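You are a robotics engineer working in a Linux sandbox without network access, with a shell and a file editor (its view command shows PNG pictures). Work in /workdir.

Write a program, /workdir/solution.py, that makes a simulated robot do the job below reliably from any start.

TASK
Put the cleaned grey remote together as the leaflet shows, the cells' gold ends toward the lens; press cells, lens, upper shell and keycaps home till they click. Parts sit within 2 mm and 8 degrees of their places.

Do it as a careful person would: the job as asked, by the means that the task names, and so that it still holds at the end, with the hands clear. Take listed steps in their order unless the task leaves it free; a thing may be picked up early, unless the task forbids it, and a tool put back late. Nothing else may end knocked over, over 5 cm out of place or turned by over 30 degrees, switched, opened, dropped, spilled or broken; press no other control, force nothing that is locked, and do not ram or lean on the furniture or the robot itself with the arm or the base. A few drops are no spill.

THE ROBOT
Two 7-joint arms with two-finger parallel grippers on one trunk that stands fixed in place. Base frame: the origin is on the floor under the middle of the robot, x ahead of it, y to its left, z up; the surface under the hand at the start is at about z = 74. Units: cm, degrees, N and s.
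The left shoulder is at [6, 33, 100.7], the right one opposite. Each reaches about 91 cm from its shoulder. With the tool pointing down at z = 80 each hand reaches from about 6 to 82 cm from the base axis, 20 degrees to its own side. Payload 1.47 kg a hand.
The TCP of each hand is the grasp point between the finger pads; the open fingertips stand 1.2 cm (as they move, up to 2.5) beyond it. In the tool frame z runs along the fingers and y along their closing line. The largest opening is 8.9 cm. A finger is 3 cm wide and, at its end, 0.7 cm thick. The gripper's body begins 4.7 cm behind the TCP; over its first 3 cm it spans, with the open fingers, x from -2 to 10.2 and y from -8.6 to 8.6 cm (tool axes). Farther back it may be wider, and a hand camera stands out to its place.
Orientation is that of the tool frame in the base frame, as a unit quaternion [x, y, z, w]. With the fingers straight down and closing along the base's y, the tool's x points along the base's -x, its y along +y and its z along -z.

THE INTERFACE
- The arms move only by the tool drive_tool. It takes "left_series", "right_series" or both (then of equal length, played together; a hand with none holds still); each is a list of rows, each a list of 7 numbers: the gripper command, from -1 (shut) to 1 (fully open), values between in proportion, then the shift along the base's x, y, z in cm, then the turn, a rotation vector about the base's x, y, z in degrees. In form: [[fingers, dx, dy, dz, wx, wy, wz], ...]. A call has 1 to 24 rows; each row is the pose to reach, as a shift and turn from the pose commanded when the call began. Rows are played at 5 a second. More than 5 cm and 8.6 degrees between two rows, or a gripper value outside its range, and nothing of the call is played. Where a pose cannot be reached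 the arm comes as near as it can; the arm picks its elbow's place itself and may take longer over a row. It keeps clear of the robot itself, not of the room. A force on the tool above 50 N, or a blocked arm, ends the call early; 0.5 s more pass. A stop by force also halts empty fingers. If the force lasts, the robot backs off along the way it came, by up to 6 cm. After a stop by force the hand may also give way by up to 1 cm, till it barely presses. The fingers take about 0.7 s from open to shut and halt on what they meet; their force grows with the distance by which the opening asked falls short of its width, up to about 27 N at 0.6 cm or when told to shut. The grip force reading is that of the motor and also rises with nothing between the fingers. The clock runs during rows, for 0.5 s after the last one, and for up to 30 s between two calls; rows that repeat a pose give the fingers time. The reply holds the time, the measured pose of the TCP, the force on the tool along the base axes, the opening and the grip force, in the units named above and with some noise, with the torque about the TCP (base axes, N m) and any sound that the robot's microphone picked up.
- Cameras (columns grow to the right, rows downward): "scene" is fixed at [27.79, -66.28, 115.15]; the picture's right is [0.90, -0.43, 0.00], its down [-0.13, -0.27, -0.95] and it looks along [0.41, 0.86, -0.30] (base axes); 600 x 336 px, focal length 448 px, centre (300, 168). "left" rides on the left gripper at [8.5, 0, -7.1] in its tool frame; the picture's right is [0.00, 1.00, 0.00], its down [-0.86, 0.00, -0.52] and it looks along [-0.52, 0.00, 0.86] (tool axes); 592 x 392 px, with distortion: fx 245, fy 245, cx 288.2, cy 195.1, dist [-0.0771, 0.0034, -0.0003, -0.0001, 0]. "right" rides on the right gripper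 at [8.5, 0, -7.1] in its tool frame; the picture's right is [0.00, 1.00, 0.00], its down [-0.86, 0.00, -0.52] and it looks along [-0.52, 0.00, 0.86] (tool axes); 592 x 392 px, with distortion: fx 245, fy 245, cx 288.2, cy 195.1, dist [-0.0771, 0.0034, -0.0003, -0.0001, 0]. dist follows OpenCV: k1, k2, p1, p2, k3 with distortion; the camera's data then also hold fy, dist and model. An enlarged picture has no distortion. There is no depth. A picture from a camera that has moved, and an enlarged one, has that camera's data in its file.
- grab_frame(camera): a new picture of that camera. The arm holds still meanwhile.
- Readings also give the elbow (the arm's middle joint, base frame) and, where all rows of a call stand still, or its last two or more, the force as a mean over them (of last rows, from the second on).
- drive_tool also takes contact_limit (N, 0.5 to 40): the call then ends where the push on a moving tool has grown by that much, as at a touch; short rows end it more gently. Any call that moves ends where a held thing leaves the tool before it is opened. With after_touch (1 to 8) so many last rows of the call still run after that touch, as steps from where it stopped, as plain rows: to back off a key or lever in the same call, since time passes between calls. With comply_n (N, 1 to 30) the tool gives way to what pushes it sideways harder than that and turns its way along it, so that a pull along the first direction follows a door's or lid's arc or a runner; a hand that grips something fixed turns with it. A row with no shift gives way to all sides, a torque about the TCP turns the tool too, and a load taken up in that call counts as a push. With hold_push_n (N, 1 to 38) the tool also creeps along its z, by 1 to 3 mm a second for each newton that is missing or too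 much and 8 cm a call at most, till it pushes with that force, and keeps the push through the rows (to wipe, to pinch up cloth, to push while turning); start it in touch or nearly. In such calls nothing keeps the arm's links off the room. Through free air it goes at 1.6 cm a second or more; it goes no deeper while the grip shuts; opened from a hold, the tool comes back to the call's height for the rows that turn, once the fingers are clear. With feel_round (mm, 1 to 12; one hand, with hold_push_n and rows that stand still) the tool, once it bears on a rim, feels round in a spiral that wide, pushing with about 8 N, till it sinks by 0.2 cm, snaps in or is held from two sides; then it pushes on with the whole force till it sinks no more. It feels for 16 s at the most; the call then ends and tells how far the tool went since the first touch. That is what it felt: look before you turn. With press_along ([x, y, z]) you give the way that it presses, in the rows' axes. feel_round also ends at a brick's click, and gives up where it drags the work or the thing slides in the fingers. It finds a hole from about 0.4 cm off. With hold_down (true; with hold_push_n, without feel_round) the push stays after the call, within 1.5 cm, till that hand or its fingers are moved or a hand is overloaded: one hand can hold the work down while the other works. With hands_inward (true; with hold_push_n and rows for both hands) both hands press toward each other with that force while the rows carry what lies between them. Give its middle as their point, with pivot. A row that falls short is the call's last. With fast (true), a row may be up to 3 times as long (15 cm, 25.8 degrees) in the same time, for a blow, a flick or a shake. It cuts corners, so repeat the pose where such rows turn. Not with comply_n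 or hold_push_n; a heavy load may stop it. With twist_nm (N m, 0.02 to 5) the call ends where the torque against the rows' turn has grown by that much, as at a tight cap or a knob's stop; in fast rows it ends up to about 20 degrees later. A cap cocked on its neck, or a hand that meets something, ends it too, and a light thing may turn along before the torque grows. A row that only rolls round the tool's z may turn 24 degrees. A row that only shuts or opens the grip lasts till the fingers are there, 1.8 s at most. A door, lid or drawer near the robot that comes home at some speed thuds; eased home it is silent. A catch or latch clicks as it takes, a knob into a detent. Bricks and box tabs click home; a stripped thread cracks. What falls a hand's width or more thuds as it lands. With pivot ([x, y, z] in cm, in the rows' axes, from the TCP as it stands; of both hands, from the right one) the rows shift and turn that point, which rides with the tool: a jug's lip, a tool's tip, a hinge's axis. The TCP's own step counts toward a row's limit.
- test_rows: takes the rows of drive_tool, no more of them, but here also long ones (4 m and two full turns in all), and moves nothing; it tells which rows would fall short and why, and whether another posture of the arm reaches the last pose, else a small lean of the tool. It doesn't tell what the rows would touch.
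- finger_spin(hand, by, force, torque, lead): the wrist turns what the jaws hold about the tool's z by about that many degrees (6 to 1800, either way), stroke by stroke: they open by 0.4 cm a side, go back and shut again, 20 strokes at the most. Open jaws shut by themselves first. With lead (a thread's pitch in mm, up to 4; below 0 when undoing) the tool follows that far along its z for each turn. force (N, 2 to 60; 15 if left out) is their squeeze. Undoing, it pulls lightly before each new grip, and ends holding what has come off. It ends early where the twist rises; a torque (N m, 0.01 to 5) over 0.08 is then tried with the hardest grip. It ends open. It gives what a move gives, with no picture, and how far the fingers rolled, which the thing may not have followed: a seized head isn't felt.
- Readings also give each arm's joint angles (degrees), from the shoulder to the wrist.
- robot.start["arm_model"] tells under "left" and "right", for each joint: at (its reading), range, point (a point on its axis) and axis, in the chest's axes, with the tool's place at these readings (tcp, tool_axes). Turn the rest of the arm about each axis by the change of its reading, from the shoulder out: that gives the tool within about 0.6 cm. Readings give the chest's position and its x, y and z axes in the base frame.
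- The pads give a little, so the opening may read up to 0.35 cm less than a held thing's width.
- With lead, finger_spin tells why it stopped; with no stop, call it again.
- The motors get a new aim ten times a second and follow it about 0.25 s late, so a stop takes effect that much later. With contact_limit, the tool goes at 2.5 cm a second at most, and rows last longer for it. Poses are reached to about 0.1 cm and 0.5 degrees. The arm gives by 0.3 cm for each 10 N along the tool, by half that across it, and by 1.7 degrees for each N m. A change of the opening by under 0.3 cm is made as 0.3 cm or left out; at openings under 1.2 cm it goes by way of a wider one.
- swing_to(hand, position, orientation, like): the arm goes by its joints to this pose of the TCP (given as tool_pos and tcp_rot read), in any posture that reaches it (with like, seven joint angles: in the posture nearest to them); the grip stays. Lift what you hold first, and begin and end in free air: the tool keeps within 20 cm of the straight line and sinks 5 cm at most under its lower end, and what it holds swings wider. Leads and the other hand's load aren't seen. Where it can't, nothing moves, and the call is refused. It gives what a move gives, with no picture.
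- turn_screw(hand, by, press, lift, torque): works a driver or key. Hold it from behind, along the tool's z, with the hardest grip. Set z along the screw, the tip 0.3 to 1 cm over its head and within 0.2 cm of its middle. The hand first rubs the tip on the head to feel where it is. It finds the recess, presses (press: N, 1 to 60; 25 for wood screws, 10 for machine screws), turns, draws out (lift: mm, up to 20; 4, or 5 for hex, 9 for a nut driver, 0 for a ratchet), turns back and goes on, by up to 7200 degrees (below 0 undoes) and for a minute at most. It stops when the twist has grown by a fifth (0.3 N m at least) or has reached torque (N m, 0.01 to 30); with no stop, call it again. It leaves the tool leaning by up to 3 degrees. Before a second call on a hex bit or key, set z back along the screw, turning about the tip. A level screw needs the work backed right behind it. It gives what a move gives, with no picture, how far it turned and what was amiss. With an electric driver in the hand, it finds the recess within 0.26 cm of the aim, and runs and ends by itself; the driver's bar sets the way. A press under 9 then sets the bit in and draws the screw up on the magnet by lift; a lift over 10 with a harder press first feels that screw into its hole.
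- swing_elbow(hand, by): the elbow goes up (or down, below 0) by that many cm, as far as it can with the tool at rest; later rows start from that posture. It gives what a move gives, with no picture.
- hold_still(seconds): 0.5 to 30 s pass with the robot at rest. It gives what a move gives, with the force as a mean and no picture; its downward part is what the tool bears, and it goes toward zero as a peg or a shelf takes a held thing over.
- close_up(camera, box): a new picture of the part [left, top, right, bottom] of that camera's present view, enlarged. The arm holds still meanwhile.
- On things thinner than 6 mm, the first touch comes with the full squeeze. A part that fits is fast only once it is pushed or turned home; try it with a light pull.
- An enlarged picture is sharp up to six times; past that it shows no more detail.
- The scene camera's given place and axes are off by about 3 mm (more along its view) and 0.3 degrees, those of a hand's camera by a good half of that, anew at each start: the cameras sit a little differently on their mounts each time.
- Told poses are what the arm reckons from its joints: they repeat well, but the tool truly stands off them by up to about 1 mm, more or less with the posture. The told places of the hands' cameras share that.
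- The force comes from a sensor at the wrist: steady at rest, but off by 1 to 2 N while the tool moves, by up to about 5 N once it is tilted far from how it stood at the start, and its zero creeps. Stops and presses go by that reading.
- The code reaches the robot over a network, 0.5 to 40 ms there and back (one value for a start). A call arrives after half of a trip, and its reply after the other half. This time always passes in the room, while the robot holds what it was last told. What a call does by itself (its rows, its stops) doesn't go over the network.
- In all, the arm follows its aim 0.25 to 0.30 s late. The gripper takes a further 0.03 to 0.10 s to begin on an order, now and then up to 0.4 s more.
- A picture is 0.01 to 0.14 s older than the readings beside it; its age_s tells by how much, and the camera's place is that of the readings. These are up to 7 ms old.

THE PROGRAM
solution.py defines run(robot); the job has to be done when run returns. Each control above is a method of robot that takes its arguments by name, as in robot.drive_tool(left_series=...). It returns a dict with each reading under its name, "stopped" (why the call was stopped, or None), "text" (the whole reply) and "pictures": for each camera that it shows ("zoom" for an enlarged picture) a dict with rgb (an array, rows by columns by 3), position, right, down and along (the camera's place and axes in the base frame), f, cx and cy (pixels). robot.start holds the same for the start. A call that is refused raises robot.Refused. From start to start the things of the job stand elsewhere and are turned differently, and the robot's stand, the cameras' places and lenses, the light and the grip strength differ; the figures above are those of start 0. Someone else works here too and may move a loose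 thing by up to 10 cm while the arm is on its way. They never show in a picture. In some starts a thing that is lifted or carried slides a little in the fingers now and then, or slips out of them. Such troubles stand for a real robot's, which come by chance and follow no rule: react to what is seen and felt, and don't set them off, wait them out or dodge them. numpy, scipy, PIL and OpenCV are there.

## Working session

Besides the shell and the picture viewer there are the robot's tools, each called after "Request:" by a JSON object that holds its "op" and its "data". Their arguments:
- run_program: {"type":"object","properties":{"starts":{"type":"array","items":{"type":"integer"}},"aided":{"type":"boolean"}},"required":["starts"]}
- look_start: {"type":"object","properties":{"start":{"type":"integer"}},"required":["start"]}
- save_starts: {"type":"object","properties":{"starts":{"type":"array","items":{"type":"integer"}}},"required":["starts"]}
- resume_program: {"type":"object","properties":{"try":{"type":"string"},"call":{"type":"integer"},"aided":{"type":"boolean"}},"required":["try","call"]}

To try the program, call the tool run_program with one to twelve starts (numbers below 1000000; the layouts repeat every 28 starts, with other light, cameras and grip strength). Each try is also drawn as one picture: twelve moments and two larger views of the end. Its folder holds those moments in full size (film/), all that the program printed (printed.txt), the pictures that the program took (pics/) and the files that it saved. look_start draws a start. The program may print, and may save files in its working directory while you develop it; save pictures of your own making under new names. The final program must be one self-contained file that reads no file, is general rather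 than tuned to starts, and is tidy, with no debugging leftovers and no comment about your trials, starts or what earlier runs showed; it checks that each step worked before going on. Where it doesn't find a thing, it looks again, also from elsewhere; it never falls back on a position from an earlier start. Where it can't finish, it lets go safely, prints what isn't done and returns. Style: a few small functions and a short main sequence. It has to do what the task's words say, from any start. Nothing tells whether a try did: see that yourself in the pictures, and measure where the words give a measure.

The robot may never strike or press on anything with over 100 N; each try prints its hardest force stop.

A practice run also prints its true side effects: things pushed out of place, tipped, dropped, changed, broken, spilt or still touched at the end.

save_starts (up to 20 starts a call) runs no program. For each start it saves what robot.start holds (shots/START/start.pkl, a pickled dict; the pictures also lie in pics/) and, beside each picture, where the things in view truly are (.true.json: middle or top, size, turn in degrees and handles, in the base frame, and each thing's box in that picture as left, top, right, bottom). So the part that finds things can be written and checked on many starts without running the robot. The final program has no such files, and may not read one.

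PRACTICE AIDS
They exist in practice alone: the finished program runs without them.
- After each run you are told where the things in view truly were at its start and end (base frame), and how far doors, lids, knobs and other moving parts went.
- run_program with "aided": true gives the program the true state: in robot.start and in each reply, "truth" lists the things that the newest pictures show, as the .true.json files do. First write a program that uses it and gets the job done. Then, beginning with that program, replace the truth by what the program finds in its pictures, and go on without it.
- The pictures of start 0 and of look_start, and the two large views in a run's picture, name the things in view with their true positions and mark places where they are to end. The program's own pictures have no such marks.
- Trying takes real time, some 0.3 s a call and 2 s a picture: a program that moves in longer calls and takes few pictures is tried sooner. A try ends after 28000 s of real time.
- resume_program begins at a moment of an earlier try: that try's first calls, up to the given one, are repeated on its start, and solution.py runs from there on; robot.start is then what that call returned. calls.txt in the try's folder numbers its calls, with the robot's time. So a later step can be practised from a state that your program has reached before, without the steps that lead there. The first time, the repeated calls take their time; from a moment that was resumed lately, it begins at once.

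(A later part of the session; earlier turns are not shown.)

Request:
{"op": "run_program", "data": {"starts": [84,87,95,97,106,110], "aided": true}}

```text
start 84: the program ran to its end; ended at 1140 s after 1109 calls; force stops 1, the hardest at 50 N; side effects: none; picture: runs/019_start84/film.png
truly, at the start (base frame, cm): green circuit board middle [67.0, 28.0, 75.7], turned -90.0 degrees; cream key mat middle [67.0, 36.0, 75.7], turned -90.0 degrees; black and gold cell middle [80.1, -18.5, 75.1], turned -95.0 degrees; black and gold cell middle [75.2, -15.3, 75.4], turned 76.0 degrees; dark red lens middle [76.6, -21.9, 74.4], turned -167.0 degrees; upper remote shell middle [67.0, 19.8, 75.6], turned -90.0 degrees; round red keycap middle [59.0, -2.5, 75.5], turned -90.0 degrees; round black keycap middle [64.0, -6.5, 75.5], turned -90.0 degrees; long blue keycap middle [78.4, 13.0, 75.5], turned -169.0 degrees; long green keycap middle [66.8, -19.0, 75.5], turned 36.0 degrees; square orange keycap middle [59.0, -11.0, 75.5], turned -90.0 degrees; square yellow keycap middle [64.0, 2.0, 75.5], turned -90.0 degrees; round white keycap middle [59.0, 2.0, 75.5], turned -90.0 degrees; round white keycap middle [68.2, -2.0, 75.5], turned -90.0 degrees; round white keycap middle [64.5, -11.0, 75.5], turned -90.0 degrees; round white keycap middle [71.3, -2.9, 75.5], turned -84.0 degrees
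truly, at the end (base frame, cm): green circuit board middle [67.0, 11.0, 76.7], turned -75.0 degrees; cream key mat middle [67.3, 10.5, 77.1], turned -77.0 degrees; black and gold cell middle [64.0, 8.9, 75.7], turned -91.0 degrees; upper remote shell middle [67.0, 19.9, 75.6], turned -90.0 degrees; round red keycap middle [59.0, -2.5, 75.5], turned -90.0 degrees; round black keycap middle [64.0, -6.5, 75.5], turned -90.0 degrees; long blue keycap middle [78.4, 13.0, 75.5], turned -169.0 degrees; long green keycap middle [66.8, -19.0, 75.5], turned 36.0 degrees; square orange keycap middle [59.0, -11.0, 75.5], turned -90.0 degrees; square yellow keycap middle [64.0, 2.0, 75.5], turned -90.0 degrees; round white keycap middle [59.0, 2.0, 75.5], turned -90.0 degrees; round white keycap middle [68.2, -2.0, 75.5], turned -90.0 degrees; round white keycap middle [64.5, -11.0, 75.5], turned -90.0 degrees; round white keycap middle [71.3, -2.9, 75.5], turned -84.0 degrees
key mat: it does not go into its seat
key mat: the fingers missed it
key mat: it slipped out of the fingers
key mat: it is nowhere to be seen
key mat: it is nowhere to be seen
key mat: it is nowhere to be seen
key mat: it is nowhere to be seen
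key mat: it is nowhere to be seen
key mat: it is nowhere to be seen
key mat: it is nowhere to be seen
the key mat could not be fitted; not done: key mat, upper shell, black keycap, red keycap, green keycap, blue keycap, yellow keycap, orange keycap, white keycap, white keycap, white keycap, white keycap
final 'NoneType' object has no attribute 'side'
seated 4 calls 1109 robot s 1140 real s 1057

start 87: the program ran to its end; ended at 637 s after 418 calls; force stops 0; side effects: none; picture: runs/019_start87/film.png
truly, at the start (base frame, cm): green circuit board middle [57.0, 33.0, 75.7], turned -90.0 degrees; cream key mat middle [57.0, 41.0, 75.7], turned -90.0 degrees; black and gold cell middle [65.0, -10.1, 75.4], turned -83.0 degrees; black and gold cell middle [63.4, -12.4, 75.4], turned -118.0 degrees; dark red lens middle [64.4, -17.9, 74.4], turned 170.0 degrees; upper remote shell middle [57.0, 24.8, 75.6], turned -90.0 degrees; round red keycap middle [49.0, 2.5, 75.5], turned -90.0 degrees; round black keycap middle [54.0, -1.5, 75.5], turned -90.0 degrees; long blue keycap middle [67.7, 7.6, 75.5], turned 65.0 degrees; long green keycap middle [70.8, -15.1, 74.7], turned 61.0 degrees; square orange keycap middle [49.0, -6.0, 75.5], turned -90.0 degrees; square yellow keycap middle [54.0, 7.0, 75.5], turned -90.0 degrees; round white keycap middle [49.0, 7.0, 75.5], turned -90.0 degrees; round white keycap middle [58.2, 3.0, 75.5], turned -90.0 degrees; round white keycap middle [54.5, -6.0, 75.5], turned -90.0 degrees; round white keycap middle [63.2, -2.5, 75.5], turned 79.0 degrees
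truly, at the end (base frame, cm): green circuit board middle [57.0, 33.0, 75.7], turned -90.0 degrees; cream key mat middle [57.0, 41.0, 75.7], turned -90.0 degrees; black and gold cell middle [54.0, 16.1, 75.7], turned -90.0 degrees; black and gold cell middle [54.0, 13.9, 75.7], turned -91.0 degrees; dark red lens middle [40.1, 20.9, 74.4], turned 146.0 degrees; upper remote shell middle [57.0, 24.8, 75.6], turned -90.0 degrees; round red keycap middle [49.0, 2.5, 75.5], turned -90.0 degrees; round black keycap middle [54.0, -1.5, 75.5], turned -90.0 degrees; long blue keycap middle [67.7, 7.6, 75.5], turned 65.0 degrees; long green keycap middle [70.8, -15.1, 74.7], turned 61.0 degrees; square orange keycap middle [49.0, -6.0, 75.5], turned -90.0 degrees; square yellow keycap middle [54.0, 7.0, 75.5], turned -90.0 degrees; round white keycap middle [49.0, 7.0, 75.5], turned -90.0 degrees; round white keycap middle [58.2, 3.0, 75.5], turned -90.0 degrees; round white keycap middle [54.5, -6.0, 75.5], turned -90.0 degrees; round white keycap middle [63.2, -2.5, 75.5], turned 80.0 degrees
cell: the fingers met something on their way down
cell: it slipped out of the fingers
lens: its seat is not to be made out
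lens: its seat is not to be made out
the lens could not be fitted; not done: lens, circuit board, key mat, upper shell, black keycap, red keycap, green keycap, blue keycap, yellow keycap, orange keycap, white keycap, white keycap, white keycap, white keycap
final 'NoneType' object has no attribute 'side'
seated 2 calls 418 robot s 638 real s 626

start 95: the program ran to its end; ended at 847 s after 778 calls; force stops 0; side effects: none; picture: runs/019_start95/film.png
truly, at the start (base frame, cm): green circuit board middle [57.0, 23.0, 75.7], turned -90.0 degrees; cream key mat middle [57.0, 31.0, 75.7], turned -90.0 degrees; black and gold cell middle [46.3, -24.0, 75.4], turned 87.0 degrees; black and gold cell middle [58.9, -28.8, 74.5], turned 118.0 degrees; dark red lens middle [70.1, -20.1, 75.0], turned -139.0 degrees; upper remote shell middle [57.0, 14.8, 75.6], turned -90.0 degrees; round red keycap middle [49.0, -7.5, 75.5], turned -90.0 degrees; round black keycap middle [54.0, -11.5, 75.5], turned -90.0 degrees; long blue keycap middle [67.9, -10.9, 75.5], turned 68.0 degrees; long green keycap middle [66.9, -26.6, 75.3], turned -23.0 degrees; square orange keycap middle [49.0, -16.0, 75.5], turned -90.0 degrees; square yellow keycap middle [54.0, -3.0, 75.5], turned -90.0 degrees; round white keycap middle [49.0, -3.0, 75.5], turned -90.0 degrees; round white keycap middle [58.2, -7.0, 75.5], turned -90.0 degrees; round white keycap middle [54.5, -16.0, 75.5], turned -90.0 degrees; round white keycap middle [65.1, -6.3, 75.5], turned -156.0 degrees
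truly, at the end (base frame, cm): green circuit board middle [57.0, 23.0, 75.7], turned -90.0 degrees; cream key mat middle [57.0, 31.0, 75.7], turned -90.0 degrees; black and gold cell middle [22.2, -54.8, 74.5], turned 70.0 degrees; black and gold cell middle [54.0, 6.1, 75.7], turned 90.0 degrees; dark red lens middle [70.1, -20.1, 75.0], turned -139.0 degrees; upper remote shell middle [57.0, 14.8, 75.6], turned -90.0 degrees; round red keycap middle [49.0, -7.5, 75.5], turned -90.0 degrees; round black keycap middle [54.0, -11.5, 75.5], turned -90.0 degrees; long blue keycap middle [67.9, -10.9, 75.5], turned 68.0 degrees; long green keycap middle [66.9, -26.6, 75.3], turned -23.0 degrees; square orange keycap middle [49.0, -16.0, 75.5], turned -90.0 degrees; square yellow keycap middle [60.9, -4.4, 75.5], turned -68.0 degrees; round white keycap middle [49.0, -3.0, 75.5], turned -90.0 degrees; round white keycap middle [58.2, -7.0, 75.5], turned -90.0 degrees; round white keycap middle [54.5, -16.0, 75.5], turned -90.0 degrees; round white keycap middle [65.1, -6.3, 75.5], turned -156.0 degrees
cell: its seat is not to be made out
cell: its seat is not to be made out
cell: its seat is not to be made out
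cell: its seat is not to be made out
cell: it slipped out of the fingers
cell: there is no room to take hold
cell: it is nowhere to be seen
cell: it is nowhere to be seen
cell: it is nowhere to be seen
cell: there is no room to take hold
the cell could not be fitted; not done: cell, lens, circuit board, key mat, upper shell, black keycap, red keycap, green keycap, blue keycap, yellow keycap, orange keycap, white keycap, white keycap, white keycap, white keycap
final 'NoneType' object has no attribute 'side'
seated 1 calls 778 robot s 847 real s 779

start 97: the program ran to its end; ended at 462 s after 329 calls; force stops 0; side effects: none; picture: runs/019_start97/film.png
truly, at the start (base frame, cm): green circuit board middle [67.0, 13.0, 75.7], turned -90.0 degrees; cream key mat middle [67.0, 21.0, 75.7], turned -90.0 degrees; black and gold cell middle [75.7, -23.9, 75.4], turned -128.0 degrees; black and gold cell middle [78.9, -28.4, 75.4], turned -90.0 degrees; dark red lens middle [63.5, -36.5, 75.0], turned 98.0 degrees; upper remote shell middle [67.0, 4.8, 75.6], turned -90.0 degrees; round red keycap middle [59.0, -17.5, 75.5], turned -90.0 degrees; round black keycap middle [64.0, -21.5, 75.5], turned -90.0 degrees; long blue keycap middle [77.6, -16.4, 75.5], turned -95.0 degrees; long green keycap middle [74.9, -34.5, 75.5], turned -5.0 degrees; square orange keycap middle [59.0, -26.0, 75.5], turned -90.0 degrees; square yellow keycap middle [64.0, -13.0, 75.5], turned -90.0 degrees; round white keycap middle [59.0, -13.0, 75.5], turned -90.0 degrees; round white keycap middle [68.2, -17.0, 75.5], turned -90.0 degrees; round white keycap middle [64.5, -26.0, 75.5], turned -90.0 degrees; round white keycap middle [53.8, -33.1, 74.8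], turned 87.0 degrees
truly, at the end (base frame, cm): green circuit board middle [67.0, -5.0, 76.5], turned -90.0 degrees; cream key mat middle [66.9, -5.0, 76.7], turned -90.0 degrees; black and gold cell middle [64.0, -3.9, 75.7], turned -91.0 degrees; dark red lens middle [75.4, -5.0, 75.6], turned 90.0 degrees; upper remote shell middle [67.0, 4.8, 75.6], turned -90.0 degrees; round red keycap middle [59.0, -17.5, 75.5], turned -90.0 degrees; round black keycap middle [64.0, -21.5, 75.5], turned -90.0 degrees; long blue keycap middle [77.6, -16.4, 75.5], turned -95.0 degrees; long green keycap middle [74.9, -34.5, 75.5], turned -5.0 degrees; square orange keycap middle [59.0, -26.0, 75.5], turned -90.0 degrees; round white keycap middle [59.0, -13.0, 75.5], turned -90.0 degrees; round white keycap middle [68.2, -17.0, 75.5], turned -90.0 degrees; round white keycap middle [64.5, -26.0, 75.5], turned -90.0 degrees; round white keycap middle [53.8, -33.1, 74.8], turned 87.0 degrees
upper shell: there is no room to take hold
upper shell: there is no room to take hold
upper shell: there is no room to take hold
upper shell: there is no room to take hold
upper shell: there is no room to take hold
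upper shell: there is no room to take hold
upper shell: there is no room to take hold
upper shell: there is no room to take hold
upper shell: there is no room to take hold
upper shell: there is no room to take hold
the upper shell could not be fitted; not done: upper shell, black keycap, red keycap, green keycap, blue keycap, yellow keycap, orange keycap, white keycap, white keycap, white keycap, white keycap
final 'NoneType' object has no attribute 'side'
seated 5 calls 329 robot s 462 real s 482

start 106: the program ran to its end; ended at 295 s after 213 calls; force stops 0; side effects: none; picture: runs/019_start106/film.png
truly, at the start (base frame, cm): green circuit board middle [62.0, 13.0, 75.7], turned -90.0 degrees; cream key mat middle [62.0, 21.0, 75.7], turned -90.0 degrees; black and gold cell middle [71.2, -25.6, 75.6], turned -84.0 degrees; black and gold cell middle [70.9, -22.7, 75.4], turned 103.0 degrees; dark red lens middle [71.1, -35.7, 75.3], turned 115.0 degrees; upper remote shell middle [62.0, 4.8, 75.6], turned -90.0 degrees; round red keycap middle [54.0, -17.5, 75.5], turned -90.0 degrees; round black keycap middle [59.0, -21.5, 75.5], turned -90.0 degrees; long blue keycap middle [68.0, -13.0, 75.5], turned -90.0 degrees; long green keycap middle [68.0, -18.6, 75.5], turned 38.0 degrees; square orange keycap middle [54.0, -26.0, 75.5], turned -90.0 degrees; square yellow keycap middle [59.0, -13.0, 75.5], turned -90.0 degrees; round white keycap middle [54.0, -13.0, 75.5], turned -90.0 degrees; round white keycap middle [63.2, -17.0, 75.5], turned -90.0 degrees; round white keycap middle [59.5, -26.0, 75.5], turned -90.0 degrees; round white keycap middle [58.4, -35.0, 75.5], turned 92.0 degrees
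truly, at the end (base frame, cm): green circuit board middle [62.0, 13.0, 75.7], turned -90.0 degrees; cream key mat middle [62.0, 21.0, 75.7], turned -90.0 degrees; black and gold cell middle [59.0, -6.1, 75.7], turned -90.0 degrees; black and gold cell middle [59.0, -3.9, 75.7], turned -91.0 degrees; dark red lens middle [42.9, 14.7, 74.4], turned -38.0 degrees; upper remote shell middle [62.0, 4.8, 75.6], turned -90.0 degrees; round red keycap middle [54.0, -17.5, 75.5], turned -90.0 degrees; round black keycap middle [59.0, -21.5, 75.5], turned -90.0 degrees; long blue keycap middle [68.0, -13.0, 75.5], turned -90.0 degrees; long green keycap middle [68.0, -18.6, 75.5], turned 39.0 degrees; square orange keycap middle [54.0, -26.0, 75.5], turned -90.0 degrees; square yellow keycap middle [59.0, -13.0, 75.5], turned -90.0 degrees; round white keycap middle [54.0, -13.0, 75.5], turned -90.0 degrees; round white keycap middle [63.2, -17.0, 75.5], turned -90.0 degrees; round white keycap middle [59.5, -26.0, 75.5], turned -90.0 degrees; round white keycap middle [58.4, -35.0, 75.5], turned 92.0 degrees
lens: it found no way there; nothing moved
lens: it found no way there; nothing moved
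lens: it found no way there; nothing moved
lens: it found no way there; nothing moved
lens: it found no way there; nothing moved
lens: it found no way there; nothing moved
lens: it found no way there; nothing moved
lens: it found no way there; nothing moved
the lens could not be fitted; not done: lens, circuit board, key mat, upper shell, black keycap, red keycap, green keycap, blue keycap, yellow keycap, orange keycap, white keycap, white keycap, white keycap, white keycap
final 'NoneType' object has no attribute 'side'
seated 2 calls 205 robot s 295 real s 307

start 110: the program ran to its end; ended at 405 s after 312 calls; force stops 0; side effects: none; picture: runs/019_start110/film.png
truly, at the start (base frame, cm): green circuit board middle [57.0, 23.0, 75.7], turned -90.0 degrees; cream key mat middle [57.0, 31.0, 75.7], turned -90.0 degrees; black and gold cell middle [64.4, -11.7, 75.4], turned -93.0 degrees; black and gold cell middle [63.2, -24.5, 75.4], turned -112.0 degrees; dark red lens middle [58.1, -24.2, 75.3], turned -39.0 degrees; upper remote shell middle [57.0, 14.8, 75.6], turned -90.0 degrees; round red keycap middle [49.0, -7.5, 75.5], turned -90.0 degrees; round black keycap middle [54.0, -11.5, 75.5], turned -90.0 degrees; long blue keycap middle [61.9, -7.0, 75.5], turned -165.0 degrees; long green keycap middle [68.4, 3.9, 75.5], turned -170.0 degrees; square orange keycap middle [49.0, -16.0, 75.5], turned -90.0 degrees; square yellow keycap middle [54.0, -3.0, 75.5], turned -90.0 degrees; round white keycap middle [49.0, -3.0, 75.5], turned -90.0 degrees; round white keycap middle [58.2, -7.0, 75.5], turned -90.0 degrees; round white keycap middle [54.5, -16.0, 75.5], turned -90.0 degrees; round white keycap middle [61.6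, -17.1, 75.8], turned -22.0 degrees
truly, at the end (base frame, cm): green circuit board middle [57.1, 5.0, 76.5], turned -90.0 degrees; cream key mat middle [57.0, 5.0, 76.7], turned -90.0 degrees; black and gold cell middle [54.0, 6.1, 75.7], turned -90.0 degrees; black and gold cell middle [54.0, 3.9, 75.7], turned 89.0 degrees; dark red lens middle [65.4, 5.0, 75.6], turned -90.0 degrees; upper remote shell middle [57.0, 14.8, 75.6], turned -90.0 degrees; round red keycap middle [49.0, -7.5, 75.5], turned -90.0 degrees; round black keycap middle [54.0, -11.5, 75.5], turned -90.0 degrees; long blue keycap middle [61.9, -7.0, 75.5], turned -165.0 degrees; long green keycap middle [68.4, 3.9, 75.5], turned -170.0 degrees; square orange keycap middle [49.0, -16.0, 75.5], turned -90.0 degrees; square yellow keycap middle [54.0, -3.0, 75.5], turned -90.0 degrees; round white keycap middle [49.0, -3.0, 75.5], turned -90.0 degrees; round white keycap middle [58.2, -7.0, 75.5], turned -90.0 degrees; round white keycap middle [54.5, -16.0, 75.5], turned -90.0 degrees; round white keycap middle [61.6, -17.1, 75.8], turned -22.0 degrees
upper shell: there is no room to take hold
upper shell: there is no room to take hold
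upper shell: there is no room to take hold
upper shell: there is no room to take hold
upper shell: there is no room to take hold
upper shell: there is no room to take hold
upper shell: there is no room to take hold
upper shell: there is no room to take hold
upper shell: there is no room to take hold
upper shell: there is no room to take hold
the upper shell could not be fitted; not done: upper shell, black keycap, red keycap, green keycap, blue keycap, yellow keycap, orange keycap, white keycap, white keycap, white keycap, white keycap
final 'NoneType' object has no attribute 'side'
seated 5 calls 312 robot s 405 real s 426
```

```bash
cd /workdir; python3 lg.py 019
```

```text
== 019_start106
[54] in hand [0.13 -0.11 0. ] q 0.37 [0.11 -0.13 0.03] pitch 0.2 q 0.50
[120]  n 5 tilt 180 q 0.55 ev 299 273 truth dark red lens [71.1, -35.7, 75.3] err [-0.05 0.02 0.04] tilt 0 180
[120] PLAN lens right cost 25.1 w 1.99 direct False [-1. -0. 2.27] tilts 0 65
[145] PLAN lens right cost 15.9 w 1.99 direct False [-1. -0. 2.5] tilts 8 62
[157] !!! lens: it found no way there; nothing moved
[158] !!! lens: it found no way there; nothing moved
[159] !!! lens: it found no way there; nothing moved
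[160] !!! lens: it found no way there; nothing moved
[161] !!! lens: it found no way there; nothing moved
[162] !!! lens: it found no way there; nothing moved
[163] !!! lens: it found no way there; nothing moved
[164] !!! lens: it found no way there; nothing moved
[186]  n 5 tilt 180 q 0.53 ev 298 279 truth dark red lens [43.0, 14.7, 74.4] err [-0.16 0.01 0.04] tilt 0 180
[186] PLAN lens right cost 23.9 w 1.99 direct False [-1. -0. 2.27] tilts 0 62
[204] !!! the lens could not be fitted; not done: lens, circuit board, key mat, upper shell, black keycap, red keycap, green keycap, blue keycap, yellow keycap, orange ke
[205] !!! final 'NoneType' object has no attribute 'side'
[205] !!! seated 2 calls 205 robot s 295 real s 307
== 019_start110
[119]  n 4 tilt 180 q 0.55 ev 255 226 truth dark red lens [58.1, -24.2, 75.3] err [-0.05 -0.07 0.05] tilt 0 180
[119] PLAN lens right cost 24.8 w 1.99 direct False [-1. -0. 2.27] tilts 0 62
[141] PLAN lens right cost 16.2 w 1.99 direct False [-1. -0. 2.65] tilts 52 15
[174]  n 5 tilt 0 q 0.60 ev 254 244 truth dark red lens [40.2, 15.3, 74.4] err [-0.05 -0.03 0.04] tilt 0 0
[188] in hand [0.03 -0.01 -0. ] q 0.55 [-0.14 0. 0.22] pitch 2.1 q 0.81
[265] !!! upper shell: there is no room to take hold
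[270] !!! upper shell: there is no room to take hold
[275] !!! upper shell: there is no room to take hold
[280] !!! upper shell: there is no room to take hold
[285] !!! upper shell: there is no room to take hold
[290] !!! upper shell: there is no room to take hold
[295] !!! upper shell: there is no room to take hold
[300] !!! upper shell: there is no room to take hold
[305] !!! upper shell: there is no room to take hold
[310] !!! upper shell: there is no room to take hold
[311] !!! the upper shell could not be fitted; not done: upper shell, black keycap, red keycap, green keycap, blue keycap, yellow keycap, orange keycap, white keycap, whi
[312] !!! final 'NoneType' object has no attribute 'side'
[312] !!! seated 5 calls 312 robot s 405 real s 426
== 019_start84
[54] in hand [-0.06 0.08 -0. ] q 0.24 [-0.35 0.12 0.24] pitch -1.1 q 0.48
[129]  n 5 tilt 180 q 0.54 ev 282 278 truth dark red lens [76.6, -21.9, 74.4] err [-0.01 0.07 0.05] tilt 0 180
[129] PLAN lens right cost 26.3 w 1.99 direct False [-1.2 -0. 2.27] tilts 0 62
[153] PLAN lens right cost 16.1 w 1.99 direct False [-1. -0. 2.65] tilts 52 15
[182]  n 4 tilt 0 q 0.67 ev 246 212 truth dark red lens [46.2, 12.2, 74.4] err [-0. 0.07 0.04] tilt 0 0
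[196] in hand [-0.1 -0.02 -0. ] q 0.50 [-0.03 -0.02 -0.06] pitch 1.7 q 0.78
[217] big [15. 4.4 0.2] [67.2 28.19 75.87] q 0.91 ev 470 447 truth green circuit board [67.0, 28.0, 75.7] err [0.21 0.17 0. ] tilt 0 0
[297] !!! key mat: it does not go into its seat
[317] STOP drive_tool stopped in row 1 (left hand): the force on the tool passed its limit at 50 N (the readings are from after the stop); the commanded pose is now the m
[318] !!! key mat: the fingers missed it
[353] survey
[391] STOP drive_tool stopped in row 3 (left hand): the held thing left the tool; the commanded pose is now the measured one
[391] !!! key mat: it slipped out of the fingers
[426] survey
[451] survey
[476] survey
[501] survey
[501] !!! key mat: it is nowhere to be seen
[527] survey
[552] survey
[577] survey
[602] survey
[602] !!! key mat: it is nowhere to be seen
[628] survey
[653] survey
[678] survey
[703] survey
[703] !!! key mat: it is nowhere to be seen
[729] survey
[754] survey
[779] survey
[804] survey
[804] !!! key mat: it is nowhere to be seen
[830] survey
[855] survey
[880] survey
[905] survey
[905] !!! key mat: it is nowhere to be seen
[931] survey
[956] survey
[981] survey
[1006] survey
[1006] !!! key mat: it is nowhere to be seen
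[1032] survey
[1057] survey
[1082] survey
[1107] survey
[1107] !!! key mat: it is nowhere to be seen
[1108] !!! the key mat could not be fitted; not done: key mat, upper shell, black keycap, red keycap, green keycap, blue keycap, yellow keycap, orange keycap, white keyca
[1109] !!! final 'NoneType' object has no attribute 'side'
[1109] !!! seated 4 calls 1109 robot s 1140 real s 1057
== 019_start87
[58] !!! cell: the fingers met something on their way down
[74] STOP swing_to stopped (right hand): the held thing left the tool; the commanded pose is now the measured one
[74] !!! cell: it slipped out of the fingers
[117]  n 2 tilt 90 q 0.63 ev 205 0 truth black and gold cell [63.4, -12.4, 75.4] err [0.06 0.22 0.02] tilt 45 90
[128] in hand [0.08 -0. -0. ] q 0.47 [0.17 0.01 -0.13] pitch 0.0 q 0.60
[152] PLAN lens right cost 24.9 w 1.99 direct False [-1. -0. 2.27] tilts 0 62
[178]  n 4 tilt 90 q 0.62 ev 262 225 truth dark red lens [39.9, 17.7, 74.4] err [-0.08 -0.03 -0. ] tilt 90 90
[178] PLAN lens right cost 14.0 w 1.99 direct False [-1. -0. 2.5] tilts 8 62
[201]  n 2 tilt 179 q 0.61 ev 145 115 truth dark red lens [39.8, 20.7, 74.4] err [0.02 0.13 0.05] tilt 0 180
[201] PLAN lens right cost 23.6 w 1.99 direct False [-1. -0. 2.35] tilts 0 62
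[228] PLAN lens right cost 16.4 w 1.99 direct False [-1. -0. 2.65] tilts 52 15
[257]  n 5 tilt 0 q 0.68 ev 294 285 truth dark red lens [40.2, 15.3, 74.4] err [-0.03 -0.01 0.05] tilt 0 0
[268] in hand [0.07 0.02 0. ] q 0.54 [-0.07 -0.02 0.18] pitch 2.2 q 0.72
[269] !!! lens: its seat is not to be made out
[289]  n 5 tilt 90 q 0.61 ev 310 295 truth dark red lens [40.1, 12.0, 74.4] err [0.06 -0.03 0. ] tilt 0 90
[289] PLAN lens left cost 15.4 w 1.99 direct False [-1.2 0. 2.57] tilts 7 62
[313] PLAN lens left cost 16.0 w 1.99 direct False [-1. -0. 2.65] tilts 53 15
[345]  n 5 tilt 0 q 0.70 ev 348 298 truth dark red lens [40.1, -15.3, 74.4] err [0.1 0.12 0.04] tilt 0 0
[355] in hand [-0.01 -0. -0. ] q 0.43 [-0.11 -0.01 0.13] pitch 3.0 q 0.80
[356] !!! lens: its seat is not to be made out
[374]  n 5 tilt 90 q 0.58 ev 280 271 truth dark red lens [40.1, 11.9, 74.4] err [0.11 -0.04 0. ] tilt 0 90
[374] PLAN lens right cost 16.1 w 1.99 direct False [-1. 0. 2.65] tilts 7 62
[400]  n 2 tilt 178 q 0.70 ev 187 157 truth dark red lens [39.9, 20.7, 74.4] err [-0.02 0.13 0.05] tilt 90 180
[400] PLAN lens right cost 23.8 w 1.99 direct False [-1. -0. 2.2] tilts 0 62
[417] !!! the lens could not be fitted; not done: lens, circuit board, key mat, upper shell, black keycap, red keycap, green keycap, blue keycap, yellow keycap, orange ke
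[418] !!! final 'NoneType' object has no attribute 'side'
[418] !!! seated 2 calls 418 robot s 638 real s 626
== 019_start95
[79] cell right shorts 0.34 0.03
[95] in hand [0.03 -0.06 -0. ] q 0.20 [0.11 -0.14 -0.09] pitch 0.8 q 0.39
[106] !!! cell: its seat is not to be made out
[128] in hand [0.1 0.02 0. ] q 0.20 [0.22 -0.16 -0.07] pitch 0.9 q 0.37
[129] !!! cell: its seat is not to be made out
[153] in hand [0.06 -0.05 0. ] q 0.16 [0.21 -0.15 -0.12] pitch 0.7 q 0.40
[154] !!! cell: its seat is not to be made out
[181] in hand [0.11 -0.04 0. ] q 0.19 [0.28 -0.14 -0.15] pitch 1.2 q 0.44
[182] !!! cell: its seat is not to be made out
[184] STOP swing_to stopped (right hand): the held thing left the tool; the commanded pose is now the measured one
[184] !!! cell: it slipped out of the fingers
[211] survey
[236] survey
[273] survey
[285]  n 2 tilt 92 q 0.56 ev 135 -141 truth black and gold cell [54.0, 6.1, 75.7] err [-0.18 -2.33 -0.46] tilt 95 92
[285] !!! cell: there is no room to take hold
[315] survey
[340] survey
[377] survey
[414] survey
[414] !!! cell: it is nowhere to be seen
[440] survey
[465] survey
[502] survey
[537] survey
[537] !!! cell: it is nowhere to be seen
[563] survey
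[588] survey
[625] survey
[670] survey
[670] !!! cell: it is nowhere to be seen
[696] survey
[721] survey
[758] survey
[776]  n 5 tilt 90 q 0.46 ev 239 0 truth black and gold cell [54.0, 6.1, 75.7] err [-0.3 -2.25 -0.28] tilt 95 90
[776] !!! cell: there is no room to take hold
[777] !!! the cell could not be fitted; not done: cell, lens, circuit board, key mat, upper shell, black keycap, red keycap, green keycap, blue keycap, yellow keycap, ora
[778] !!! final 'NoneType' object has no attribute 'side'
[778] !!! seated 1 calls 778 robot s 847 real s 779
== 019_start97
[117] PLAN lens right cost 12.2 w 0.8 direct False [-0. 0. 2.78] tilts 3 15
[141]  n 5 tilt 180 q 0.56 ev 307 292 truth dark red lens [49.2, -39.1, 74.4] err [-0.1 0.04 0.05] tilt 0 180
[141] PLAN lens right cost 24.4 w 1.99 direct False [-1. -0. 2.35] tilts 0 65
[164] PLAN lens right cost 16.5 w 1.99 direct False [-1. -0. 2.5] tilts 8 65
[193]  n 5 tilt 0 q 0.65 ev 307 293 truth dark red lens [49.0, -39.1, 74.4] err [-0. 0.02 0.05] tilt 0 0
[206] in hand [0.2 0.03 0. ] q 0.43 [-0.04 0. 0.26] pitch 2.1 q 0.76
[282] !!! upper shell: there is no room to take hold
[287] !!! upper shell: there is no room to take hold
[292] !!! upper shell: there is no room to take hold
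[297] !!! upper shell: there is no room to take hold
[302] !!! upper shell: there is no room to take hold
[307] !!! upper shell: there is no room to take hold
[312] !!! upper shell: there is no room to take hold
[317] !!! upper shell: there is no room to take hold
[322] !!! upper shell: there is no room to take hold
[327] !!! upper shell: there is no room to take hold
[328] !!! the upper shell could not be fitted; not done: upper shell, black keycap, red keycap, green keycap, blue keycap, yellow keycap, orange keycap, white keycap, whi
[329] !!! final 'NoneType' object has no attribute 'side'
[329] !!! seated 5 calls 329 robot s 462 real s 482
```

```bash
cd /workdir && ls && wc -l src/*.py && cat build.sh && cat src/1_geom.py src/2_arm.py
```

```text
__pycache__
build.sh
dev
ks.py
lg.py
mont.py
pics
runs
shots
solution.py
src
start0
tab.py
   87 src/1_geom.py
  168 src/2_arm.py
   84 src/3_parts.py
  258 src/4_see.py
  190 src/5_plan.py
  400 src/6_job.py
 1187 total
#!/bin/bash
cd /workdir
if [ "$1" = final ]; then cat src/*.py | grep -v '#D$' > solution.py; else cat src/*.py dev/hook.py $1 > solution.py; fi
python3 -m py_compile solution.py && wc -l solution.py
"""Puts the remote together: cells, lens, board, key mat, upper shell, keycaps.

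Lengths are in cm and angles in degrees. A pose is a 4x4 matrix in the base frame.
"""
from collections import namedtuple
from copy import copy
from itertools import product

import cv2
import numpy as np
from numpy.linalg import inv, norm
from scipy.linalg import block_diag
from scipy.spatial import ConvexHull
from scipy.spatial.transform import Rotation

X, Y, Z = np.eye(3)
TABLE, MAT = 74.0, 74.9                 # heights of the table and of the work mat on it
SUPPORT = 0.7                           # height of the blocks under the circuit board and the key mat


class Trouble(Exception):
    """A step that did not work out."""


class Slip(Trouble):
    """The fingers lost their part."""


# ---------------------------------------------------------------- geometry

def pose(place=(0, 0, 0), rot=np.eye(3)):
    place, rot = np.asarray(place, float), np.asarray(rot)
    out = np.zeros(np.broadcast_shapes(place.shape[:-1], rot.shape[:-2]) + (4, 4))
    out[..., :3, :3], out[..., :3, 3], out[..., 3, 3] = rot, place, 1
    return out


def spin(axis, degrees):
    """Pose, or poses, turned about a unit axis."""
    a = np.radians(degrees)[..., None, None]
    k = np.cross(np.eye(3), axis)
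    return pose(rot=np.eye(3) + np.sin(a) * k + (1 - np.cos(a)) * (k @ k))


def moved(frames, steps):
    """Poses after small steps: a shift in cm and a turn about their own middle in radians."""
    return pose(frames[..., :3, 3] + steps[..., :3], Rotation.from_rotvec(steps[..., 3:]).as_matrix() @ frames[..., :3, :3])


def between(a, b):
    """The step that leads from pose a to pose b."""
    return np.r_[b[:3, 3] - a[:3, 3], Rotation.from_matrix(b[:3, :3] @ a[:3, :3].T).as_rotvec()]


def put(frame, points):
    """Points of a frame (or of many) in its parent's axes."""
    return np.asarray(points) @ np.swapaxes(frame[..., :3, :3], -1, -2) + frame[..., None, :3, 3]


def unit(v):
    return v / (norm(v, axis=-1, keepdims=True) + 1e-12)


def angle(a, b):
    return np.degrees(np.arccos(np.clip((unit(a) * unit(b)).sum(-1), -1, 1)))


def lattice(*axes):
    return np.array(list(product(*axes)), float)


def ring(length, width, radius, z, centre=(0, 0)):
    """Level rectangle with round corners, counter-clockwise."""
    a = np.radians(np.linspace(0, 90, 9) + np.arange(0, 360, 90)[:, None])
    corner = np.array([[1, 1], [-1, 1], [-1, -1], [1, -1]]) * [length / 2 - radius, width / 2 - radius]
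    xy = corner[:, None] + radius * np.stack([np.cos(a), np.sin(a)], -1) + centre
    return np.c_[xy.reshape(-1, 2), np.full(36, z)]


def disc(diameter, z, centre=(0, 0)):
    return ring(diameter, diameter, diameter / 2, z, centre)


def fill(image, points, value):
    """Paints the convex hull of the points, given in pixels."""
    hull = cv2.convexHull(np.round(np.clip(points, -1e5, 1e5) * 16).astype(np.int32))
    cv2.fillConvexPoly(image, hull, value, cv2.LINE_8, 4)


# ---------------------------------------------------------------- arms and hands

SHOULDER = {'left': np.array([6, 33, 100.7]), 'right': np.array([6, -33, 100.7])}
MIRROR = {'left': np.array([-1, 1, -1, 1, -1, 1, -1]), 'right': np.ones(7)}
UPPER_ARM, FOREARM, WRIST = np.array([[5.25, 0, 29.3], [-7.75, 0, 34.25], [-7.6, 0, 24.68]])
JOINT_LOW = np.array([-175, -116, -175, 23, -175, -95, -175])
JOINT_HIGH = np.array([175, 118, 175, 181, 175, 178, 175])
DOWN = spin(X, 180)                     # fingers down, camera on the far side
CAMERA = np.array([8.5, 0, -7.1])       # in the tool frame, as is BODY
BODY = np.vstack([
    lattice([-2, 2], [-8.6, 0, 8.6], [-4.7]), lattice([-1.5, 1.5], [-6.5, 6.5], [-2]),
    lattice([-3.8, 3.8], [-5.3, 5.3], [-10, -15, -22]), lattice([-5.6], [-2.5, 2.5], [-8.3, -12.3]),
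    lattice([7, 10.3], [-2.3, 2.3], [-5.5]), lattice([12.6], [-2.3, 2.3], [-8, -11])])
WIDE = 8.88


def tip(opening):
    """How far the fingertips stand beyond the TCP."""
    return np.sqrt(5.5 ** 2 - ((opening - 1.8) / 2) ** 2) - 3


def finger_blocks(opening):
    """Corners of the convex pieces of both fingers: pads, plates, ribs and links."""
    y, z = opening / 2, tip(opening)
    pad = lattice([-1.4, 1.4], [y, y + 0.2], [z - 3.7, z - 0.1])
    plate = lattice([-1.5, 1.5], [y + 0.2, y + 0.7], [z - 3.8, z])
    rib = lattice([-0.75, 0.75], [y + 0.7, y + 1.4], [z - 3.8, z - 1])
    link = np.r_[lattice([-1.6, 1.6], [y, y + 2.3], [z - 3.4]), lattice([-2, 2], [0.7 * y, y + 5], [-4.7])]
    return [block * [1, s, 1] for block in (pad, plate, rib, link) for s in (1, -1)]


def finger_points(width, slack):
    """Points on the fingers' lower side as they shut on a width from `slack` farther out each."""
    y, z = width / 2, tip(width)
    edge = [(x, z) for x in np.linspace(0.09, 1.35, 8)] + [(1.46, z - 0.04)]
    edge += [(1.5, z - h) for h in (0.2, 0.5, 0.9, 1.3, 1.8, 2.5, 3.8)]
    points = [(x, y + t, h) for x, h in edge for t in np.linspace(0.12, 0.7 + slack, 4)]
    points += list(product((0, 0.38, 0.75), y + slack + np.array([0.9, 1.15, 1.38]), [z - 1]))
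    points += list(product([1.6], [y + 0.3, y + 2.3], [z - 3.5]))
    return np.vstack([np.array(points) * [a, b, 1] for a in (1, -1) for b in (1, -1)])


def finger_edges(view, frame):
    """The outline of the pads and fingertips as the hand's camera sees it."""
    lines = [(-1.4, 0, -0.3), (-1.4, 0, -1.8)], [(-1.2, 0, -0.1), (1.2, 0, -0.1)], [(1.46, 0.27, -0.04), (1.46, 0.62, -0.04)]
    lines = (np.array(lines) + [0, view.opening / 2, tip(view.opening)])
    start, end = np.r_[lines, lines * [1, -1, 1]].transpose(1, 0, 2)
    return np.linspace(start, end, 25).reshape(-1, 3), np.tile(unit(end - start), (25, 1))


def tool_at(side, joints):
    """Tool poses for rows of joint angles."""
    q = (joints * MIRROR[side]).T
    elbow = pose(SHOULDER[side]) @ spin(Z, q[0]) @ spin(Y, q[1]) @ spin(Z, q[2]) @ pose(UPPER_ARM)
    wrist = elbow @ spin(Y, q[3]) @ pose(FOREARM) @ spin(Z, q[4]) @ spin(Y, q[5])
    return wrist @ pose(WRIST) @ spin(Z, q[6] + 180)


def postures(side, tools):
    """The most natural joint angles for each tool pose, and their strain (inf: out of reach)."""
    def direction(v):
        return np.degrees(np.arctan2(v[..., 0], v[..., 2]))

    flange = tools[:, None] @ spin(Z, 180)
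    t = np.einsum('nji,nj->ni', flange[:, 0, :3, :3], tools[:, :3, 3] - SHOULDER[side])[:, None]
    q5 = np.array([0, -20, 20, -45, 45.]) + np.zeros((len(tools), 1))
    arm = np.zeros(q5.shape + (3,))
    a, b = norm(UPPER_ARM), norm(FOREARM)
    for _ in range(5):
        y = -np.sin(np.radians(q5)) * arm[..., 0]
        square = t[..., 0] ** 2 + t[..., 1] ** 2 - y ** 2
        x = -np.sqrt(np.maximum(square, 0))
        span = np.stack([x, y, t[..., 2] + 0 * x], -1) - WRIST
        bend = np.degrees(np.arccos(np.clip(((span ** 2).sum(-1) - a * a - b * b) / (2 * a * b), -1, 1)))
        q4 = direction(UPPER_ARM) - direction(FOREARM) + bend
        arm = spin(Y, -q4)[..., :3, :3] @ UPPER_ARM + FOREARM
    q7 = np.degrees(np.arctan2(y, x) - np.arctan2(t[..., 1], t[..., 0]))
    q6 = np.degrees(np.arctan2(np.cos(np.radians(q5)) * arm[..., 0], arm[..., 2])) - direction(span)
    r = flange @ spin(Z, -q7) @ spin(Y, -q6) @ spin(Z, -q5) @ spin(Y, -q4)
    lean = np.where(r[..., 2, 0] > 0, -1, 1)
    q1, q2, q3 = np.degrees([np.arctan2(lean * r[..., 1, 2], lean * r[..., 0, 2]),
                             lean * np.arccos(np.clip(r[..., 2, 2], -1, 1)),
                             np.arctan2(lean * r[..., 2, 1], -lean * r[..., 2, 0])])
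    q = (np.stack([q1, q2, q3, q4, q5, q6, q7], -1) * MIRROR[side] + 180) % 360 - 180
    room = np.minimum(q - JOINT_LOW, JOINT_HIGH - q).min(-1)
    wrist = tools[:, None, 2, 3] - (flange @ spin(Z, -q7))[..., 2, :3] @ WRIST
    strain = (abs(q3) + abs(q5)) / 60 + abs(q[..., 6]) / 300 + np.maximum(0, 35 - room) / 12
    strain += np.maximum(0, 12 - abs(q[..., 5])) / 12
    strain[(room < 14) | (square < 1) | (abs(q3) > 70) | (wrist < TABLE + 7)] = np.inf
    best = np.arange(len(q)), strain.argmin(1)
    return q[best], strain[best]


def heading(side, point):
    """Direction from a shoulder to a point, seen from above."""
    d = point - SHOULDER[side]
    return np.degrees(np.arctan2(d[..., 1], d[..., 0]))


class Arm:
    def __init__(self, robot, side):
        self.robot, self.side = robot, side
        self.mount = np.zeros(3)        # how far the camera sits from its told place, in the tool frame
        self.gain = np.full(3, 1 / 220, np.float32)
        self.load = None                # the move whose part is in the fingers
        self.clicked = False
        self.read(robot.start)
        self.command = min(1.0, self.opening / WIDE * 2 - 1)

    def read(self, reply):
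        side = self.side
        self.tool = pose(reply[side + '_tool_pos'], Rotation.from_quat(reply[side + '_tcp_rot']).as_matrix())
        self.joints = np.array(reply[side + '_joint angles'])
        self.force = np.array(reply[side + '_contact_force'])
        self.opening = reply[side + '_opening']
        self.stopped = reply.get('stopped')
        self.clicked |= any(word in str(reply.get('heard')) for word in ('snap', 'click'))
        if self.load and self.opening < self.load.width - 0.45:
            self.load = None
            raise Slip('it slipped out of the fingers')

    def shift(self, by, turn=(0, 0, 0), step=3.0, rest=0, **options):
        """A straight move from the commanded pose."""
        n = int(np.clip(np.ceil(max(norm(by) / step, norm(turn) / 7)), 1, 24 - rest))
        rows = [[self.command, *(np.r_[by, turn] * min(k / n, 1)).tolist()] for k in range(1, n + rest + 1)]
        self.read(self.robot.drive_tool(**{self.side + '_series': rows}, **options))

    def line(self, goal, **options):
        """A straight move that makes up the way from the measured pose to the goal."""
        step = between(self.tool, goal)
        self.shift(step[:3], np.degrees(step[3:]), **options)

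    def settle(self, goal, within=0.05):
        """Goes to a pose in free air, and again while friction in the joints leaves the hand beside it."""
        for _ in range(4):
            self.line(goal, step=1.5)
            if norm((self.tool - goal)[:2, 3]) < within:
                return

    def grip(self, opening):
        command = float(np.clip(opening / WIDE * 2 - 1, -1, 1))
        if command != self.command:
            self.command = command
            self.shift([0, 0, 0], rest=1)

    def swing(self, goal, joints):
        for _ in range(3):
            self.read(self.robot.swing_to(
                hand=self.side, position=goal[:3, 3].tolist(), like=joints.tolist(),
                orientation=Rotation.from_matrix(goal[:3, :3]).as_quat().tolist()))
            if norm(self.tool[:3, 3] - goal[:3, 3]) < 0.5:
                return
        raise Trouble(f'the {self.side} arm is held up')

    def snap(self, point, span):
        """A close-up of a point that takes in `span` cm above and below it."""
        x, y, z = put(inv(self.tool), [point])[0] - CAMERA
        depth = -0.517 * x + 0.856 * z
        uv = np.array([y, -0.856 * x - 0.517 * z]) / depth
        lens = self.robot.start['pictures'][self.side]
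        size = np.array(lens['rgb'].shape[1::-1])
        half = size / 2 * np.clip(2 * lens['f'] * span / depth * np.sqrt(1 + uv @ uv) / size[1], 1 / 6, 0.97)
        middle = [lens['cx'], lens['cy']] + lens['f'] * uv * (1 + lens.get('dist', [0])[0] * uv @ uv)
        middle = np.clip(middle, half + 0.1, size - half - 0.1)
        reply = self.robot.close_up(camera=self.side, box=[*(middle - half).tolist(), *(middle + half).tolist()])
        return View(reply['pictures']['zoom'], self)
```

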